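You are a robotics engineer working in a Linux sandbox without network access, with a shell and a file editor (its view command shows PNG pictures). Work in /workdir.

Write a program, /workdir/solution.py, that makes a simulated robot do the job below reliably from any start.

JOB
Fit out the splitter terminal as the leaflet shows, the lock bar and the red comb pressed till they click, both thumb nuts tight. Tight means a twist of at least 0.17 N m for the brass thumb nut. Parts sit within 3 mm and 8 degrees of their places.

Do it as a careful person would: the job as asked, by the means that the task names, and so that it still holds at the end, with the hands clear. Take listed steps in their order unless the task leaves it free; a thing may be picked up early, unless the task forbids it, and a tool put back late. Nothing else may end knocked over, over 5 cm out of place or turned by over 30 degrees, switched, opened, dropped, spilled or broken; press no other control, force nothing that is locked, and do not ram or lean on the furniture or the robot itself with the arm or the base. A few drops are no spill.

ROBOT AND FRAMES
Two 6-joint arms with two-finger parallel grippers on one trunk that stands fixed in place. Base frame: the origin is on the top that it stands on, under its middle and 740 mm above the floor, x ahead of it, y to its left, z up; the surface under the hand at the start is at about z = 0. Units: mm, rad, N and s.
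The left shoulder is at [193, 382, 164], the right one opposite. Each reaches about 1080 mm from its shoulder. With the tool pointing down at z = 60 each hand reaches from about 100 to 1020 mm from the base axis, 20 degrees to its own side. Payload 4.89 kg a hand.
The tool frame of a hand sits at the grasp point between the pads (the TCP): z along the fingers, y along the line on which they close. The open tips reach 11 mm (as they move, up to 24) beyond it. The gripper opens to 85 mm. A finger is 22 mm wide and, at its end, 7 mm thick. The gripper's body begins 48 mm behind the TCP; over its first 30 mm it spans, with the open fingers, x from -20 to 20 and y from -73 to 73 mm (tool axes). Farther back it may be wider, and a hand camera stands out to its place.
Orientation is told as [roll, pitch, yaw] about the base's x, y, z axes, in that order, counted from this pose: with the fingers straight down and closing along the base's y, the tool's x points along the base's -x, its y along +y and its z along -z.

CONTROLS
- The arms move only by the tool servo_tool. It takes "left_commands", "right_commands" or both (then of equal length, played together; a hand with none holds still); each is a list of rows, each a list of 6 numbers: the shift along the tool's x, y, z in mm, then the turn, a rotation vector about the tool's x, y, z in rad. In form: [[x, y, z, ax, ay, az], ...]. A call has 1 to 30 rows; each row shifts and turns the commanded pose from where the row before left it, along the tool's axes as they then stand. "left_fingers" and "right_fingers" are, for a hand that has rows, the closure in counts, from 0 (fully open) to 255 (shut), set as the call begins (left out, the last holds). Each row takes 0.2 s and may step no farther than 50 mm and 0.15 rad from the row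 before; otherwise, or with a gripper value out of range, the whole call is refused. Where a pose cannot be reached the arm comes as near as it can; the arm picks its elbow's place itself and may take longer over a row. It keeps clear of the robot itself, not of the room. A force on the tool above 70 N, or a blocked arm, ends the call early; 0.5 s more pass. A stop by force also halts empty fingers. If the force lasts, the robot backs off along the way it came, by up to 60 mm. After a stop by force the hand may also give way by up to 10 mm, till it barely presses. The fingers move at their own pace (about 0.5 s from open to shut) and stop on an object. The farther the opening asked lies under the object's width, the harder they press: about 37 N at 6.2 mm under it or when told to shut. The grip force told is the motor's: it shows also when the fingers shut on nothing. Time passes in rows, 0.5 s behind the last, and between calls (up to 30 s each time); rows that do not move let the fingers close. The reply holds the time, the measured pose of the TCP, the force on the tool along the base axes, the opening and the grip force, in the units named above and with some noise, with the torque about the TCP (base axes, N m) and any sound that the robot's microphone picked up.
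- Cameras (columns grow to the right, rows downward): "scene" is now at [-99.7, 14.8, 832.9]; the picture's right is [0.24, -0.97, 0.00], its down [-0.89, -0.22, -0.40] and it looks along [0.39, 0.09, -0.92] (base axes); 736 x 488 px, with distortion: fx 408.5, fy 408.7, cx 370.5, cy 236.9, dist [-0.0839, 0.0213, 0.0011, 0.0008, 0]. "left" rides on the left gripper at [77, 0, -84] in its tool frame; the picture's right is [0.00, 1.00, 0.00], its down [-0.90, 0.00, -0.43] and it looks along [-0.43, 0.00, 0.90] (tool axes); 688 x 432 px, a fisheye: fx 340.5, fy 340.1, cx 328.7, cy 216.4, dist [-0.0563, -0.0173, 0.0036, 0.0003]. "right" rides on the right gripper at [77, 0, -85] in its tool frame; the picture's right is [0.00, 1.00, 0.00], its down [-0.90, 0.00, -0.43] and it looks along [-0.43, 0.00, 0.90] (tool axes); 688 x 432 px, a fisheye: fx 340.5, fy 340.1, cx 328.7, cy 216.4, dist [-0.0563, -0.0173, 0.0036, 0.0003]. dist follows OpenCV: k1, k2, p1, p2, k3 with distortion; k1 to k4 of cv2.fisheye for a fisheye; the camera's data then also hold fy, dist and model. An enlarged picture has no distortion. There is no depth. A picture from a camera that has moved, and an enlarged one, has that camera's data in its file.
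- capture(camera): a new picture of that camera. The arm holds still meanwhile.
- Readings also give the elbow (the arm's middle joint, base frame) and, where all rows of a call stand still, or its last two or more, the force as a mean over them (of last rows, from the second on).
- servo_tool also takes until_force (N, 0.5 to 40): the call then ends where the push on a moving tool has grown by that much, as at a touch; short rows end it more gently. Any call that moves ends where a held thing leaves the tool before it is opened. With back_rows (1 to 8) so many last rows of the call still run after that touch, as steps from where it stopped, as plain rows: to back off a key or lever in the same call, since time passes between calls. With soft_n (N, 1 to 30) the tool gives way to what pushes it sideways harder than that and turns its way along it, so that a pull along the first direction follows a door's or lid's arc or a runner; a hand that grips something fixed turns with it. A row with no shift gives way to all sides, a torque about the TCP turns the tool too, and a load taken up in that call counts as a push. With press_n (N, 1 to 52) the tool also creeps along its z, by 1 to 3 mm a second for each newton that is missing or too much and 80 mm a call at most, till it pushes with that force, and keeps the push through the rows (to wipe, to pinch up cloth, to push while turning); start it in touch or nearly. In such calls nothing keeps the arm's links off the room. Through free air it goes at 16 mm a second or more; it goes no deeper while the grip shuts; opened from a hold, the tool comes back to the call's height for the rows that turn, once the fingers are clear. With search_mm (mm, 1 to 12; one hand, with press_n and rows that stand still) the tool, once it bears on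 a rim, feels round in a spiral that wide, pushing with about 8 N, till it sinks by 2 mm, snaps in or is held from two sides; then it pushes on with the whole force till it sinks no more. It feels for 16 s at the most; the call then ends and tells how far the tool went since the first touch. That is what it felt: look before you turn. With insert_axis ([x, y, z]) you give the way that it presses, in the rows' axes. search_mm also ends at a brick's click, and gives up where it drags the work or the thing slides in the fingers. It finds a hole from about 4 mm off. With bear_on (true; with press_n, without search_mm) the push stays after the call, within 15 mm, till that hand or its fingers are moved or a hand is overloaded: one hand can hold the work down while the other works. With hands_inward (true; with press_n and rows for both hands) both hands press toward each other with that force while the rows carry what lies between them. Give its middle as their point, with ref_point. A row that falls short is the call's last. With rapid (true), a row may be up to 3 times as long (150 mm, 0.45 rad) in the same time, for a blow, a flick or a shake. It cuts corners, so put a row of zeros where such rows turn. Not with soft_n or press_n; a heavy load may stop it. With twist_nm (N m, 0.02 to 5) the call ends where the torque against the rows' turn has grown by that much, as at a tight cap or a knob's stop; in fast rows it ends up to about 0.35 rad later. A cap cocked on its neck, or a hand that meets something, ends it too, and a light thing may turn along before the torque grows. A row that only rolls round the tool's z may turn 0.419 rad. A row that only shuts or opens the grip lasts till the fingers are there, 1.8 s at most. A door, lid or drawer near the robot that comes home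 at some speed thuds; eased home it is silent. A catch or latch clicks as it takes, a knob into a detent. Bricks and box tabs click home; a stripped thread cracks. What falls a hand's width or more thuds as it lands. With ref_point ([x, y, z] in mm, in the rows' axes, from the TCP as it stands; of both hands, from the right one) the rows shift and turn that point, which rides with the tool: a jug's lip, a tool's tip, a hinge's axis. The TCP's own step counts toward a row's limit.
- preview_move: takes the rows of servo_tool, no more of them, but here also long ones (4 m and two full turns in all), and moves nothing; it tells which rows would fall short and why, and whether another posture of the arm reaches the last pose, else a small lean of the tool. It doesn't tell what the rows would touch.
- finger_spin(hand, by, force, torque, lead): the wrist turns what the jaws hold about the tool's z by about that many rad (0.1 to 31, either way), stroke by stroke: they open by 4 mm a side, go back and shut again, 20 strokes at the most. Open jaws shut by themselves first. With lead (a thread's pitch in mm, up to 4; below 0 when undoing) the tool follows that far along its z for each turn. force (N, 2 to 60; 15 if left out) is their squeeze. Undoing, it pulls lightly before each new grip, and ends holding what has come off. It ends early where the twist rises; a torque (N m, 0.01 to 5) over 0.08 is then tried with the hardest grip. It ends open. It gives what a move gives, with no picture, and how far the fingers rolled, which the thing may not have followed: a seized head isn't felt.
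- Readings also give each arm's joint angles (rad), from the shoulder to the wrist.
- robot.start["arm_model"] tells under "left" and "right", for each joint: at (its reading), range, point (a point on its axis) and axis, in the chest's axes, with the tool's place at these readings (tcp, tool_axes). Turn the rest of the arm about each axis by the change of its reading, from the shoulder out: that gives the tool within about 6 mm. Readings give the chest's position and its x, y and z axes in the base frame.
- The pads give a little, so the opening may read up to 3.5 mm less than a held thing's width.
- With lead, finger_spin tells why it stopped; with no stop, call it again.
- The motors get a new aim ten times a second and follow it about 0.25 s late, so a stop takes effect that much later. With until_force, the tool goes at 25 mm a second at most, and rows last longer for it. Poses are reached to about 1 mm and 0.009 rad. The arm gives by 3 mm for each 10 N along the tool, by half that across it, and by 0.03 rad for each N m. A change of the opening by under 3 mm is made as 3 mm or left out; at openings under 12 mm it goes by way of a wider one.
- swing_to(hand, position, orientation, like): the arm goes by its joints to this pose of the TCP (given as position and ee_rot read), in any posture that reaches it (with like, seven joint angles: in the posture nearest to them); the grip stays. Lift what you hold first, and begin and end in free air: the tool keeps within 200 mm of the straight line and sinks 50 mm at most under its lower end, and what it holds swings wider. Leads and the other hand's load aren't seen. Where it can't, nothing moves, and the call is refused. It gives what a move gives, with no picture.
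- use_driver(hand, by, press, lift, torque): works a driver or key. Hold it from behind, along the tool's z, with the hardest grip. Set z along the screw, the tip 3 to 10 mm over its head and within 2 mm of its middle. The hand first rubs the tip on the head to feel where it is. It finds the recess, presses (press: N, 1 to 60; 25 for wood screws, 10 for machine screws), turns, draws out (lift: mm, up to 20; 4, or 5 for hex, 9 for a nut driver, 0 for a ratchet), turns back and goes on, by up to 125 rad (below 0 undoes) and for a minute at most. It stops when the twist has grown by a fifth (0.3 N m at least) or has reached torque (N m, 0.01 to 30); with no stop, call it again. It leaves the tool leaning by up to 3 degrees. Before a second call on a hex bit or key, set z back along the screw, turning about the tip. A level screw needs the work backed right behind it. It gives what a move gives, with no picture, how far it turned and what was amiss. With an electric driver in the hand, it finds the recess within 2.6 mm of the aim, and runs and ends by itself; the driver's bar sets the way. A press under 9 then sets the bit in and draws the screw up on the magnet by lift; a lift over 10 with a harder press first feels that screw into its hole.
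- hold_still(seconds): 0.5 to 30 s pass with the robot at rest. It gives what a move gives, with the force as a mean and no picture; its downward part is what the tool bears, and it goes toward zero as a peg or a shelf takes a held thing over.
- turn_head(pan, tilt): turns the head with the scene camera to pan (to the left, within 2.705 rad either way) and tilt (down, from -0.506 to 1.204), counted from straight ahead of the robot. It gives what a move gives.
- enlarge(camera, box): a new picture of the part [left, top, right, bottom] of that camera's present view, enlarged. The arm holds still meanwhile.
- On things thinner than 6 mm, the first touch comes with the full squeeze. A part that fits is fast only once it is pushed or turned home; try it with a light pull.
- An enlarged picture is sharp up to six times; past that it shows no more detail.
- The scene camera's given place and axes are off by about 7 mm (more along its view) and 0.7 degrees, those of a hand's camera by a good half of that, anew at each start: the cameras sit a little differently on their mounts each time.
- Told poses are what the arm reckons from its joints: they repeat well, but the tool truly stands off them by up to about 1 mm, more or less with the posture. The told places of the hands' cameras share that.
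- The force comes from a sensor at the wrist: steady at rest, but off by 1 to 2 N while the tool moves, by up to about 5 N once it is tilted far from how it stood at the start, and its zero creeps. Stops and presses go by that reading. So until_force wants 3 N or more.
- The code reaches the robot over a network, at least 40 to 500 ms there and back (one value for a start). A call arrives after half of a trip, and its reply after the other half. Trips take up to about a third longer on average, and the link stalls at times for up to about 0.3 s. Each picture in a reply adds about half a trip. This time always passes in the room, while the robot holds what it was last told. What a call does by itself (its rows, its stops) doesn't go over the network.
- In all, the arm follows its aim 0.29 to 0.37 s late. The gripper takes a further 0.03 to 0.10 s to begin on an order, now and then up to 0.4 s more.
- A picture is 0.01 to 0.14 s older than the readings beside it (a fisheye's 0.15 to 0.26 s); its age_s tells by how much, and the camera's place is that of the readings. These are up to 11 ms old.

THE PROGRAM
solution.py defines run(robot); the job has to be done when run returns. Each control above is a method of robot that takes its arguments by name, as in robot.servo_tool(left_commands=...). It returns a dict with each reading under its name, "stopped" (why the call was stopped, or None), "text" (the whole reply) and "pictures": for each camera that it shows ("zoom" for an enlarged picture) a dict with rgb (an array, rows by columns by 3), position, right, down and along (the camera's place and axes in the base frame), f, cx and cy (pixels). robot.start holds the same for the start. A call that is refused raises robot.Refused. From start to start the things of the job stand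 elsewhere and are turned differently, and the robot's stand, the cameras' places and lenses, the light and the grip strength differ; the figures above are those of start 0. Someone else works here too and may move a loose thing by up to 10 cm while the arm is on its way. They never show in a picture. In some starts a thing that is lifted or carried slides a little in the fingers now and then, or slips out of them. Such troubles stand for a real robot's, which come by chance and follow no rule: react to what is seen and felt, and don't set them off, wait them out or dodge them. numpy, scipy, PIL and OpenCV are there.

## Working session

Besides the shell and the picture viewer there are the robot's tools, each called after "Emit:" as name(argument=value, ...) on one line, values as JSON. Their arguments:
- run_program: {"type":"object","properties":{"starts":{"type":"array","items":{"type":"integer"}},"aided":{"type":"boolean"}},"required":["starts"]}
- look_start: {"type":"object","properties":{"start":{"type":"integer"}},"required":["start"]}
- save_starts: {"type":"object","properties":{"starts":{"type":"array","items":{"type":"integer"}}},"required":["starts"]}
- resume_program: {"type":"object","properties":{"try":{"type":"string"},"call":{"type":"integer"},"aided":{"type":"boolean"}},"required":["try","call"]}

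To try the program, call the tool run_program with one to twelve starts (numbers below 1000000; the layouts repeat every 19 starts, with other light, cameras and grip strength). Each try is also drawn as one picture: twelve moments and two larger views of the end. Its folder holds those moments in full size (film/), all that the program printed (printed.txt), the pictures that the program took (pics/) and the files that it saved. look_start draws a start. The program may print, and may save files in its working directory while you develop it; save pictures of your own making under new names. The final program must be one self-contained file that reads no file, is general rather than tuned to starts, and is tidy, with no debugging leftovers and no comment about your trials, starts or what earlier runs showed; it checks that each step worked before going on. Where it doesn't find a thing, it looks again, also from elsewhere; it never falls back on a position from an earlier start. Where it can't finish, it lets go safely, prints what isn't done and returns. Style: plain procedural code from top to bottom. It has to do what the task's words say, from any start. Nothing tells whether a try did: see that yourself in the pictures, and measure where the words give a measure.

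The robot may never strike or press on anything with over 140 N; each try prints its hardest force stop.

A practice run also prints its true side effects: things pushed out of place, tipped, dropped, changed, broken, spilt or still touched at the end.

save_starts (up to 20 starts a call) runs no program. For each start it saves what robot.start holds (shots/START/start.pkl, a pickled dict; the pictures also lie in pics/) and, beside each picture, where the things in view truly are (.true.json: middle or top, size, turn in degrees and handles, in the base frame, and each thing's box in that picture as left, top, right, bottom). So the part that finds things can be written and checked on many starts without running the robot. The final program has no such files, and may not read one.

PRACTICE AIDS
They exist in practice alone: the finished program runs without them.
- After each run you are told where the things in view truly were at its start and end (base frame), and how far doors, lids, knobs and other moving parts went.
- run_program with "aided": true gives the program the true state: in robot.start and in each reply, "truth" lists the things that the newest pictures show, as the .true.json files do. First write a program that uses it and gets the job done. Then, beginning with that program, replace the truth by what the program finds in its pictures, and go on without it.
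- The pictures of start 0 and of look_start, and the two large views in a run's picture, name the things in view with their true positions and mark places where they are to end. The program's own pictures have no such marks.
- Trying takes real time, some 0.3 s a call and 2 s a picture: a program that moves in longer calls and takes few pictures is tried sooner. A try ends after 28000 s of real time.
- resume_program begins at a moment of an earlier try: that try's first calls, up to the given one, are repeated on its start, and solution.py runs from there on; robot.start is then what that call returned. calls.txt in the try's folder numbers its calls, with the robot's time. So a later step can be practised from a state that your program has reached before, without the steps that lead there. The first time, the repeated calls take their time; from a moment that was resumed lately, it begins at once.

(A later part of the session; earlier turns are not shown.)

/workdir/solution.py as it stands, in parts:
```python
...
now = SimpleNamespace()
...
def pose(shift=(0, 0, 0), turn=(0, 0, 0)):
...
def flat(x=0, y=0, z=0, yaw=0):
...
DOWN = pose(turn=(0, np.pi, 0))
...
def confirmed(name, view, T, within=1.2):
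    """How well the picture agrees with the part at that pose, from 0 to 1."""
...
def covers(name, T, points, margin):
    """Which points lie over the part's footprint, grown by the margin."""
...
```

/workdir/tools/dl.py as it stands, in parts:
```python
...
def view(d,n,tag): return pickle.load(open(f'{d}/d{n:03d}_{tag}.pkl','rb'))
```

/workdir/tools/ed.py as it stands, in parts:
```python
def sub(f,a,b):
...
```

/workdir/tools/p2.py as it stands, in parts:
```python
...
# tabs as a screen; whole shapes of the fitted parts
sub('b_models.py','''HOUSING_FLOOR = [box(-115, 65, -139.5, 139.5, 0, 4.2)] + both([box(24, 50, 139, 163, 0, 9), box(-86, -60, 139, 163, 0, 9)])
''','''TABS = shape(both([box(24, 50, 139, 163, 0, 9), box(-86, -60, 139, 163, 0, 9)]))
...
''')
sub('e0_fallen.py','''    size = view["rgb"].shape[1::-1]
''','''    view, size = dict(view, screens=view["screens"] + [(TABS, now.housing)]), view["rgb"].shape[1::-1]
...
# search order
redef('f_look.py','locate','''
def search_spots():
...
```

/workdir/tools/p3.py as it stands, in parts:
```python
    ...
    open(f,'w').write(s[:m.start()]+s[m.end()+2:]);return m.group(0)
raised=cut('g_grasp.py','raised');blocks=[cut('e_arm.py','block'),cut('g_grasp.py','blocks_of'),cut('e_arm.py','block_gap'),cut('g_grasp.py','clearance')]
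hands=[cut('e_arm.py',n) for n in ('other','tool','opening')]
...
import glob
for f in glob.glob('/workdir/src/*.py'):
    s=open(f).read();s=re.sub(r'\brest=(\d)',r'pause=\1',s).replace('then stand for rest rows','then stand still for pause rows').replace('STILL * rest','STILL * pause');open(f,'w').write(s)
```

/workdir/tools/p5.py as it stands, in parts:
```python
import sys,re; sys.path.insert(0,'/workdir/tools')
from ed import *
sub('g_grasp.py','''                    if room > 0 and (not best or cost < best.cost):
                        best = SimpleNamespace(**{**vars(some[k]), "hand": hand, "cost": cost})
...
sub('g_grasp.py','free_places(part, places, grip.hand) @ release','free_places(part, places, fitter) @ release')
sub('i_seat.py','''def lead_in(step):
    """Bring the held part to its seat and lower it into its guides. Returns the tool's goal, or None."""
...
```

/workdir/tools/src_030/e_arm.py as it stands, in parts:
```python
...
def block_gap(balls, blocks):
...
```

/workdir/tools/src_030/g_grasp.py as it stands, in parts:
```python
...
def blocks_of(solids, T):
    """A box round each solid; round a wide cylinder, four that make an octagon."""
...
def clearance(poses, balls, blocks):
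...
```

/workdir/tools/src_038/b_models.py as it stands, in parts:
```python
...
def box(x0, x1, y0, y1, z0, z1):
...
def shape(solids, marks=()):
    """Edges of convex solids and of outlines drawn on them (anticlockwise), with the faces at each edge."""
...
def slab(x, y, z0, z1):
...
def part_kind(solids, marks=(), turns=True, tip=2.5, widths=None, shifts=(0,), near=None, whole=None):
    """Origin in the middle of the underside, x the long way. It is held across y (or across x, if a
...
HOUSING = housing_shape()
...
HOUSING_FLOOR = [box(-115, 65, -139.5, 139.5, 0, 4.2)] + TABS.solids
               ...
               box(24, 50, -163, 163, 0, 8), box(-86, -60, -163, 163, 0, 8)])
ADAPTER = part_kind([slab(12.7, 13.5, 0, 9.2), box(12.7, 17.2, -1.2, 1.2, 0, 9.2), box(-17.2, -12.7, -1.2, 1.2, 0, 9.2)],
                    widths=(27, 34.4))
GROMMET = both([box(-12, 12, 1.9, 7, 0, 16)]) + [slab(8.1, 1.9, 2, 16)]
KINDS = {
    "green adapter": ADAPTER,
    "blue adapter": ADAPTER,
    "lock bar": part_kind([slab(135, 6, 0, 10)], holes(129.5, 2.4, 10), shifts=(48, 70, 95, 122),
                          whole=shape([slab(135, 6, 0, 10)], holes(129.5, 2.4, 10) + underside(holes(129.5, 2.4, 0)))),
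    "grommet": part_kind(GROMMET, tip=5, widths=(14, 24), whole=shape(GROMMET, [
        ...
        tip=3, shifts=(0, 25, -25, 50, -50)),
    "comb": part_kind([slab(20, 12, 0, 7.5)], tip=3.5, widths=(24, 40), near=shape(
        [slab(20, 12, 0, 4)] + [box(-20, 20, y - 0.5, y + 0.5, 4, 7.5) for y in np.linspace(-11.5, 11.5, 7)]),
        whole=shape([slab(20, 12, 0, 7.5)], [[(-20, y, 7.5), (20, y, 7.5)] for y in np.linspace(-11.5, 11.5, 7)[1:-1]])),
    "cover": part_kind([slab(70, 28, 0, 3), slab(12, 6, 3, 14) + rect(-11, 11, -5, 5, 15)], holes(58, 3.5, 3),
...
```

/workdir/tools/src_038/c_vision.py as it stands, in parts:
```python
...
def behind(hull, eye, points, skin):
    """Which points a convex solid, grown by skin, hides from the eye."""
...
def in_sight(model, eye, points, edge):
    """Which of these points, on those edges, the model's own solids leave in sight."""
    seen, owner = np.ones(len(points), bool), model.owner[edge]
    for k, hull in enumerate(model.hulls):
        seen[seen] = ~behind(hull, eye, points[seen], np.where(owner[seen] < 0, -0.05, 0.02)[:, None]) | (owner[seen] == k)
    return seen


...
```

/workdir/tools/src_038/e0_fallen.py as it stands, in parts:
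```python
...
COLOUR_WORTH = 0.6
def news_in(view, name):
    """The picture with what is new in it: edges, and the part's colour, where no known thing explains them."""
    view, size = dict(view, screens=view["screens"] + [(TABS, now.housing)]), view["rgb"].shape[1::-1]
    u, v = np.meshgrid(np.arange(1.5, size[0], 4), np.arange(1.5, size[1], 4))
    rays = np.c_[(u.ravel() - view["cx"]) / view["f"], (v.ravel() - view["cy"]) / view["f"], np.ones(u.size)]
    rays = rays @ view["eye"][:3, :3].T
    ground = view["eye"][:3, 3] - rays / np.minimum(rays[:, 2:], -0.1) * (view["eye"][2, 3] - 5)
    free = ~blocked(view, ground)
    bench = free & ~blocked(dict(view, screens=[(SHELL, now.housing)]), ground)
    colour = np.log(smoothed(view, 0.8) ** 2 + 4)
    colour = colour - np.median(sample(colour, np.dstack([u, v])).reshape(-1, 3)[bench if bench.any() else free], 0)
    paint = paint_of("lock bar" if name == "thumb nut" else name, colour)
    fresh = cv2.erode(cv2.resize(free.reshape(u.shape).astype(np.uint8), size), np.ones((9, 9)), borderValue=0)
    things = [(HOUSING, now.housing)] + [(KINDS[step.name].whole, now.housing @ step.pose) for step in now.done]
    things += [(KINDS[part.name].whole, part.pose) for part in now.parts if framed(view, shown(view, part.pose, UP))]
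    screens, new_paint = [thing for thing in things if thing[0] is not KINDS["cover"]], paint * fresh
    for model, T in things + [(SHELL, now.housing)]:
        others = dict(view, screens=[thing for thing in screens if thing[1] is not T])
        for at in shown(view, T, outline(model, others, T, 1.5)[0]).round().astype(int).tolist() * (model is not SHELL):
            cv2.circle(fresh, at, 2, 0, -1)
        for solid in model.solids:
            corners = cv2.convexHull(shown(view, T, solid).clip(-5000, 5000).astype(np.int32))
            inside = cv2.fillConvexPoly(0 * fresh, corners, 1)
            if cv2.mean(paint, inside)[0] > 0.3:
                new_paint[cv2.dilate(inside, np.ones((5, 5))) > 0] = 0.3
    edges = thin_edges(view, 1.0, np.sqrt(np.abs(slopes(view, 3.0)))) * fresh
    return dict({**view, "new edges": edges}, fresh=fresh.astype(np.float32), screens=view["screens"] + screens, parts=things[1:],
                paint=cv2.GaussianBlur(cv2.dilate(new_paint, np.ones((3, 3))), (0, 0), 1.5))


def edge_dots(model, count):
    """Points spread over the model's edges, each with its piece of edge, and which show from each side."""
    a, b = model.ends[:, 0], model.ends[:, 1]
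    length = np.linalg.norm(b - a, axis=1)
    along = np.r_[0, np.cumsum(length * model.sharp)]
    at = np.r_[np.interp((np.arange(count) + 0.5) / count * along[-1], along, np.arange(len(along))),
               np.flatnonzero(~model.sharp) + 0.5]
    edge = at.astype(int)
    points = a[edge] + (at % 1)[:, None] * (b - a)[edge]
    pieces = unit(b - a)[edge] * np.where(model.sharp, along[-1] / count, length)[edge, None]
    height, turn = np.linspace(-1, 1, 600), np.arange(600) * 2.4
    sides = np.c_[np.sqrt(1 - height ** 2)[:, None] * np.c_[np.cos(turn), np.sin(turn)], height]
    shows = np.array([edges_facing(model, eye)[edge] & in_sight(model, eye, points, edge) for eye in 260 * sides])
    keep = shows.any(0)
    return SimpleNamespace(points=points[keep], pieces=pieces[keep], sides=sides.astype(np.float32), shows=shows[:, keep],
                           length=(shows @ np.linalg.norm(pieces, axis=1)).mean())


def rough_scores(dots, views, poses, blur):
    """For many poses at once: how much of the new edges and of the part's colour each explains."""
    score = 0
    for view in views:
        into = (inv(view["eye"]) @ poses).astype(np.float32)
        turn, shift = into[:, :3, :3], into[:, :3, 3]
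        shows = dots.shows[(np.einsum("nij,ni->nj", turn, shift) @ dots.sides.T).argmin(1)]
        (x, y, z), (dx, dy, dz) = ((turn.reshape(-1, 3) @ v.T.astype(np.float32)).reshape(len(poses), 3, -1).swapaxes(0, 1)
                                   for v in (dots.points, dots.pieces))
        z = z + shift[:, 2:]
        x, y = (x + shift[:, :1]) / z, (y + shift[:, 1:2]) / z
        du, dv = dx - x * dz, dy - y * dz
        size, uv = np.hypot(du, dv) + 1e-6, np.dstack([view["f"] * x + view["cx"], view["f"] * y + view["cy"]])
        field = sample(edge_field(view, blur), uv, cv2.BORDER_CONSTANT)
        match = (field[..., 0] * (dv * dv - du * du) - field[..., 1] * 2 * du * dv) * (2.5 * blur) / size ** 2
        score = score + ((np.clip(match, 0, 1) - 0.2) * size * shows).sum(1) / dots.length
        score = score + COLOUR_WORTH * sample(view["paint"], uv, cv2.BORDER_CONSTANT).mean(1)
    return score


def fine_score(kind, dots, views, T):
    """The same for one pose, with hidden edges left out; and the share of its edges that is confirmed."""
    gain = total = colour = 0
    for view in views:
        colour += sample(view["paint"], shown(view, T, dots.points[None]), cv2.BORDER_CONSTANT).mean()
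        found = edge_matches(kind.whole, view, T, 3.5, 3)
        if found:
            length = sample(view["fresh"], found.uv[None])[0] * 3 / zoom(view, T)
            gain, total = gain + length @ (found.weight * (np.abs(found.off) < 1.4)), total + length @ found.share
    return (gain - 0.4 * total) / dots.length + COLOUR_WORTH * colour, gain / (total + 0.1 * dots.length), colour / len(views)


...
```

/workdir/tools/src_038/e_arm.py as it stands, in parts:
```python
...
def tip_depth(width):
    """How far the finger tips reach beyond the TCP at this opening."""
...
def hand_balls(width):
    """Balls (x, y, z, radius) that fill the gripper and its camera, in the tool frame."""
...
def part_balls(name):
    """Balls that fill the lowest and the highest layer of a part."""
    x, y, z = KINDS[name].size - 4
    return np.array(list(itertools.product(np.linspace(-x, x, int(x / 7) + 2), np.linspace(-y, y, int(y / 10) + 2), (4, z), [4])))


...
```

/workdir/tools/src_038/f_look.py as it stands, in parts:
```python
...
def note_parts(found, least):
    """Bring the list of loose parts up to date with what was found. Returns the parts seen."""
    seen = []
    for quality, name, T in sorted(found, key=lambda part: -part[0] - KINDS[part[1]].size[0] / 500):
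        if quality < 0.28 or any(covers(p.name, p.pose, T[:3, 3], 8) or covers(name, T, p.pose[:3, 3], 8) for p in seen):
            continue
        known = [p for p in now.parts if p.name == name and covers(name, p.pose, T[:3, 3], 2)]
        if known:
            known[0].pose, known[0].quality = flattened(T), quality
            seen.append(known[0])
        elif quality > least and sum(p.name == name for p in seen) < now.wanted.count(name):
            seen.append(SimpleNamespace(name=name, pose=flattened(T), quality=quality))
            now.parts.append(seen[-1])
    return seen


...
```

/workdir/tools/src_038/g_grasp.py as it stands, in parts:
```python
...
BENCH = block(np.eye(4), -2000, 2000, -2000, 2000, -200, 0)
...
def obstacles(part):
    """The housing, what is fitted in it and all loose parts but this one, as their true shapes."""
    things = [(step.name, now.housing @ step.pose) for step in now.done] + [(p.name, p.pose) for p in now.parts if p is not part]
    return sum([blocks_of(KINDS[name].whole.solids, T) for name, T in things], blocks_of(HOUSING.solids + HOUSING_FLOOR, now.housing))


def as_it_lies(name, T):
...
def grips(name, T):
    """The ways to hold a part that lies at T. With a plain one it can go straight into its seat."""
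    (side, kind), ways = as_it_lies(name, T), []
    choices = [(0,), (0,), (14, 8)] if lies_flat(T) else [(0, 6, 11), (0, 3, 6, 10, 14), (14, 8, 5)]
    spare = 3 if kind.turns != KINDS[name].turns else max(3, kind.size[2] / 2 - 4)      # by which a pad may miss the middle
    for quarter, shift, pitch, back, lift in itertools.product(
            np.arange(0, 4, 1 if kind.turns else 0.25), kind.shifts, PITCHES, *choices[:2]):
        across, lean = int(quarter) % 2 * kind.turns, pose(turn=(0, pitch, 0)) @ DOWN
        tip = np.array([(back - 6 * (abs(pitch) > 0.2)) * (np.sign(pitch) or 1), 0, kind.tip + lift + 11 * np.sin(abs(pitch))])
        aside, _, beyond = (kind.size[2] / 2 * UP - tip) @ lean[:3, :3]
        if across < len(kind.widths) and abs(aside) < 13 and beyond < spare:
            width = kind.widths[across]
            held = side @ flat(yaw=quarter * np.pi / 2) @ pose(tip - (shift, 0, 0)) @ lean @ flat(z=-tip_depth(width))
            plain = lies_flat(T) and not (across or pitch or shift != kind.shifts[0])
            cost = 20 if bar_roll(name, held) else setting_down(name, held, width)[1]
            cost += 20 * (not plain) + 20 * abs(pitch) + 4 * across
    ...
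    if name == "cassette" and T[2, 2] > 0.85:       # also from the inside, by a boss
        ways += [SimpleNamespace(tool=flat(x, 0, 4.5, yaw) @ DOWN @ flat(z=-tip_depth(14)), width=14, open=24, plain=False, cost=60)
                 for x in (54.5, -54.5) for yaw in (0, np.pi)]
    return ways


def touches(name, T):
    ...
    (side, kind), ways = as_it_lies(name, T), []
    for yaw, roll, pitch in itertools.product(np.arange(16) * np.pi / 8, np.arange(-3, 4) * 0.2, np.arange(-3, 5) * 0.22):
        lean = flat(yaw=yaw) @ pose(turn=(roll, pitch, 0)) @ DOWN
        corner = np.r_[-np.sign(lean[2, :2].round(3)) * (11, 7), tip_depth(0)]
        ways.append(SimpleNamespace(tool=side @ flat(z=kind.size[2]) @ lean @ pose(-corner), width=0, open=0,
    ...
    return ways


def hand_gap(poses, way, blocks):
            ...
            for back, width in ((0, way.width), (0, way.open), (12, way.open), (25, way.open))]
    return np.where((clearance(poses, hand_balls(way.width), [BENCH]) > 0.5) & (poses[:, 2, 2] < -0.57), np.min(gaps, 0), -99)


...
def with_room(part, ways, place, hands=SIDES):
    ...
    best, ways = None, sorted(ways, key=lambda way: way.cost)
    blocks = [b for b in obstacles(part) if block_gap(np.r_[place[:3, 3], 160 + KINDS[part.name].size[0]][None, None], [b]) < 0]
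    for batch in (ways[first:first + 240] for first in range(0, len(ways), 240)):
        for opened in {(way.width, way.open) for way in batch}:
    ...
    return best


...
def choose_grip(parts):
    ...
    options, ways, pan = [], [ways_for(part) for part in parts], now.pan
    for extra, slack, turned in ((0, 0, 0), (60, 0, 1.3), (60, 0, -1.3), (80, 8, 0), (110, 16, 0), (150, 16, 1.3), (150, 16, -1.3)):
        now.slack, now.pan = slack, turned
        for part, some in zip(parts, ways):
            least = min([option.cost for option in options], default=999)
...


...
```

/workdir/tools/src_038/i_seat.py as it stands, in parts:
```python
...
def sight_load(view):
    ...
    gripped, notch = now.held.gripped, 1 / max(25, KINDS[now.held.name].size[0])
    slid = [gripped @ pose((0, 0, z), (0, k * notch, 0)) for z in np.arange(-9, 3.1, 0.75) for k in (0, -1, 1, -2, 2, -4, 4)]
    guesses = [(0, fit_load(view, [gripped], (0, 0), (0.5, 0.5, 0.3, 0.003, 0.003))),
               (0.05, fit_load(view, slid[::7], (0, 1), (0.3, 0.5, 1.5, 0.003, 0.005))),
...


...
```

```bash
cd /workdir; cat > tools/p6.py <<'EOF'
import sys,re,glob; sys.path.insert(0,'/workdir/tools')
from ed import *
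sub('b_models.py','''ADAPTER = part_kind([slab(12.7, 13.5, 0, 9.2), box(12.7, 17.2, -1.2, 1.2, 0, 9.2), box(-17.2, -12.7, -1.2, 1.2, 0, 9.2)],
                    widths=(27, 34.4))''','''ADAPTER = part_kind([slab(12.7, 13.5, 0, 9.2), box(12.7, 17.2, -1.2, 1.2, 0, 9.2),
                     box(-17.2, -12.7, -1.2, 1.2, 0, 9.2)], widths=(27, 34.4))
COMB_TEETH = np.linspace(-11.5, 11.5, 7)''')
sub('b_models.py','''    "comb": part_kind([slab(20, 12, 0, 7.5)], tip=3.5, widths=(24, 40), near=shape(
        [slab(20, 12, 0, 4)] + [box(-20, 20, y - 0.5, y + 0.5, 4, 7.5) for y in np.linspace(-11.5, 11.5, 7)]),
        whole=shape([slab(20, 12, 0, 7.5)], [[(-20, y, 7.5), (20, y, 7.5)] for y in np.linspace(-11.5, 11.5, 7)[1:-1]])),''',
'''    "comb": part_kind([slab(20, 12, 0, 7.5)], tip=3.5, widths=(24, 40),
                      near=shape([slab(20, 12, 0, 4)] + [box(-20, 20, y - 0.5, y + 0.5, 4, 7.5) for y in COMB_TEETH]),
                      whole=shape([slab(20, 12, 0, 7.5)], [[(-20, y, 7.5), (20, y, 7.5)] for y in COMB_TEETH[1:-1]])),''')
sub('c_vision.py','''        seen[seen] = ~behind(hull, eye, points[seen], np.where(owner[seen] < 0, -0.05, 0.02)[:, None]) | (owner[seen] == k)''',
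'''        skin = np.where(owner[seen] < 0, -0.05, 0.02)[:, None]
        seen[seen] = ~behind(hull, eye, points[seen], skin) | (owner[seen] == k)''')
sub('e0_fallen.py','''    return dict({**view, "new edges": edges}, fresh=fresh.astype(np.float32), screens=view["screens"] + screens, parts=things[1:],
                paint=cv2''','''    return dict({**view, "new edges": edges}, fresh=fresh.astype(np.float32), screens=view["screens"] + screens,
                parts=things[1:], paint=cv2''')
sub('e0_fallen.py','''    return SimpleNamespace(points=points[keep], pieces=pieces[keep], sides=sides.astype(np.float32), shows=shows[:, keep],
                           length=''','''    return SimpleNamespace(points=points[keep], pieces=pieces[keep], sides=sides.astype(np.float32),
                           shows=shows[:, keep], length=''')
sub('e0_fallen.py','''        (x, y, z), (dx, dy, dz) = ((turn.reshape(-1, 3) @ v.T.astype(np.float32)).reshape(len(poses), 3, -1).swapaxes(0, 1)
                                   for v in (dots.points, dots.pieces))''','''        turned = (turn.reshape(-1, 3) @ v.T.astype(np.float32) for v in (dots.points, dots.pieces))
        (x, y, z), (dx, dy, dz) = (v.reshape(len(poses), 3, -1).swapaxes(0, 1) for v in turned)''')
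sub('e0_fallen.py','''    """The same for one pose, with hidden edges left out; and the share of its edges that is confirmed."""''',
'''    """The same for one pose, with hidden edges left out; and how much of its edges and colour is confirmed."""''')
sub('e0_fallen.py','''    return (gain - 0.4 * total) / dots.length + COLOUR_WORTH * colour, gain / (total + 0.1 * dots.length), colour / len(views)''',
'''    score = (gain - 0.4 * total) / dots.length + COLOUR_WORTH * colour
    return score, gain / (total + 0.1 * dots.length), colour / len(views)''')
sub('e_arm.py','''    return np.array(list(itertools.product(np.linspace(-x, x, int(x / 7) + 2), np.linspace(-y, y, int(y / 10) + 2), (4, z), [4])))''',
'''    along, across = np.linspace(-x, x, int(x / 7) + 2), np.linspace(-y, y, int(y / 10) + 2)
    return np.array(list(itertools.product(along, across, (4, z), [4])))''')
sub('f_look.py','''        if quality < 0.28 or any(covers(p.name, p.pose, T[:3, 3], 8) or covers(name, T, p.pose[:3, 3], 8) for p in seen):
''','''        taken = any(covers(p.name, p.pose, T[:3, 3], 8) or covers(name, T, p.pose[:3, 3], 8) for p in seen)
        if quality < 0.28 or taken:
''')
sub('g_grasp.py','''    things = [(step.name, now.housing @ step.pose) for step in now.done] + [(p.name, p.pose) for p in now.parts if p is not part]
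    return sum([blocks_of(KINDS[name].whole.solids, T) for name, T in things], blocks_of(HOUSING.solids + HOUSING_FLOOR, now.housing))''',
'''    things = [(step.name, now.housing @ step.pose) for step in now.done]
    things += [(p.name, p.pose) for p in now.parts if p is not part]
    housing = blocks_of(HOUSING.solids + HOUSING_FLOOR, now.housing)
    return sum([blocks_of(KINDS[name].whole.solids, T) for name, T in things], housing)''')
sub('g_grasp.py','''    spare = 3 if kind.turns != KINDS[name].turns else max(3, kind.size[2] / 2 - 4)      # by which a pad may miss the middle''',
'''    spare = 3 if kind.turns != KINDS[name].turns else max(3, kind.size[2] / 2 - 4)      # between pads and middle''')
sub('g_grasp.py','''        tip = np.array([(back - 6 * (abs(pitch) > 0.2)) * (np.sign(pitch) or 1), 0, kind.tip + lift + 11 * np.sin(abs(pitch))])
''','''        tip = np.array([(back - 6 * (abs(pitch) > 0.2)) * (np.sign(pitch) or 1), 0,
                        kind.tip + lift + 11 * np.sin(abs(pitch))])
''')
sub('g_grasp.py','''        ways += [SimpleNamespace(tool=flat(x, 0, 4.5, yaw) @ DOWN @ flat(z=-tip_depth(14)), width=14, open=24, plain=False, cost=60)
                 for x''','''        ways += [SimpleNamespace(tool=flat(x, 0, 4.5, yaw) @ DOWN @ flat(z=-tip_depth(14)),
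                                 width=14, open=24, plain=False, cost=60)
                 for x''')
sub('g_grasp.py','''    for yaw, roll, pitch in itertools.product(np.arange(16) * np.pi / 8, np.arange(-3, 4) * 0.2, np.arange(-3, 5) * 0.22):
''','''    for yaw, roll, pitch in itertools.product(
            np.arange(16) * np.pi / 8, np.arange(-3, 4) * 0.2, np.arange(-3, 5) * 0.22):
''')
sub('g_grasp.py','''    return np.where((clearance(poses, hand_balls(way.width), [BENCH]) > 0.5) & (poses[:, 2, 2] < -0.57), np.min(gaps, 0), -99)''',
'''    usable = (clearance(poses, hand_balls(way.width), [BENCH]) > 0.5) & (poses[:, 2, 2] < -0.57)
    return np.where(usable, np.min(gaps, 0), -99)''')
sub('g_grasp.py','''    blocks = [b for b in obstacles(part) if block_gap(np.r_[place[:3, 3], 160 + KINDS[part.name].size[0]][None, None], [b]) < 0]
''','''    surroundings = np.r_[place[:3, 3], 160 + KINDS[part.name].size[0]][None, None]
    blocks = [b for b in obstacles(part) if block_gap(surroundings, [b]) < 0]
''')
sub('g_grasp.py','''    for extra, slack, turned in ((0, 0, 0), (60, 0, 1.3), (60, 0, -1.3), (80, 8, 0), (110, 16, 0), (150, 16, 1.3), (150, 16, -1.3)):
''','''    for extra, slack, turned in ((0, 0, 0), (60, 0, 1.3), (60, 0, -1.3), (80, 8, 0),
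                                 (110, 16, 0), (150, 16, 1.3), (150, 16, -1.3)):
''')
sub('i_seat.py','''    slid = [gripped @ pose((0, 0, z), (0, k * notch, 0)) for z in np.arange(-9, 3.1, 0.75) for k in (0, -1, 1, -2, 2, -4, 4)]''',
'''    slid = [gripped @ pose((0, 0, z), (0, k * notch, 0))
            for z in np.arange(-9, 3.1, 0.75) for k in (0, -1, 1, -2, 2, -4, 4)]''')
for k,f in enumerate(sorted(glob.glob('/workdir/src/*.py'))):
    s=open(f).read().strip('\n')+'\n'
    open(f,'w').write(('\n\n' if k else '')+s)
EOF
python tools/p6.py && ./mkfinal; python - <<'EOF'
import re
s=open('/workdir/solution.py').read()
print(re.findall(r'\n{4,}',s), [m.start() for m in re.finditer(r'[^\n]\n\n(def |# ---)',s)].__len__())
for m in re.finditer(r'([^\n]*)\n\n(def |# ---)([^\n]*)',s):
    if m.group(1) and not m.group(1).startswith('# ---'): print(m.group(0)[:200])
EOF
grep -n '#' solution.py | grep -v -- '-----'
```

```text
unused ['run']
1945 lines; over 120: 0 max 120
[] 9
11:# All that is known at the moment: the robot, its last reply, the bench and the parts.
178:        rod(0, 58, 2.95, 5, 53) + ring(0, 58, 2, 53.9),                              # stud
179:        rod(0, 105, 6, 5, 13.8) + ring(0, 105, 4, 16.8),                             # peg
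180:        rod(-83, 129.1, 2, 24.5, 31.8) + ring(-83, 129.1, 1.2, 33.3),                # pin
181:        box(-112, 65, 137.3, 139.5, 5, 31),                                          # side wall
182:        box(62, 65, 53.5, 137.3, 5, 29) + rect(62.45, 64.55, 54.65, 137.3, 31),      # back wall
183:        box(62, 65, 36.5, 53.5, 5, 14.8)])                                           # notch
185:        box(23.55, 26.95, 24.1, 40.5, 5, 9) + rect(24.6, 26.95, 24.1, 40.5, 10.8),   # brackets
188:               box(-115.1, -112.1, -137.3, 137.3, 5, 10.6),                          # front wall
189:               box(-87.95, -78.05, -135.2, 135.2, 5, 14.1)]                          # port rail
239:    "spacer": part_kind([ring(0, 0, 8, 17.3) + [(0, 0, 13)]],       # its top alone: the side mirrors the bench
815:        best = best @ flat(yaw=np.arctan2(best[2, 1], best[2, 0]))      # its y axis level
1076:    now.furniture = [block(H, 400, 1200, -900, 900, 0, 320),        # the bench opposite
1077:                     block(H, -500, 400, 636, 1200, 0, 280),        # the neighbour's bench
1078:                     block(H, -15, 1200, -1400, -695, -50, 830),    # the reel rack
1079:                     block(H, 250, 345, 433, 528, 0, 84),           # the roll of labels
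1080:                     block(H, 238, 400, -565, -350, 0, 115)]        # the box of connectors
1236:    if name == "lock bar" and T[:3, 2] @ last_seen(name)[:3, 2] < 0:        # its top and underside look alike
1270:PITCHES = (0, 0.15, -0.15, 0.3, -0.3, 0.45, -0.45, 0.6, -0.6, 0.75, -0.7, 0.9)     # below 0 the camera is low
1311:    sideways = round(held[2, 1])            # held by top and underside, it can only be tipped over
1333:    spare = 3 if kind.turns != KINDS[name].turns else max(3, kind.size[2] / 2 - 4)      # between pads and middle
1349:    if name == "cassette" and T[2, 2] > 0.85:       # also from the inside, by a boss
1725:# How far over its seat a part may rest before it is pressed or screwed home.
1779:    least = 0.35 if step.name == "cover" else 0.5       # the cover is clear, and its edges are faint
1793:        for depth in (7, 5, 4, 3) if low else ():       # the arm gives by 3 mm for each 10 N
```

```bash
cd /workdir; ls runs | tail -3; grep -c COMB_TEETH src/b_models.py; wc -c exp.py; ./mkfinal; cp solution.py tools/final_a.py; ./mk; wc -l solution.py
```

```text
038_start45
038_start46
038_start47
3
0 exp.py
unused ['run']
1945 lines; over 120: 0 max 120
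2014 solution.py
```

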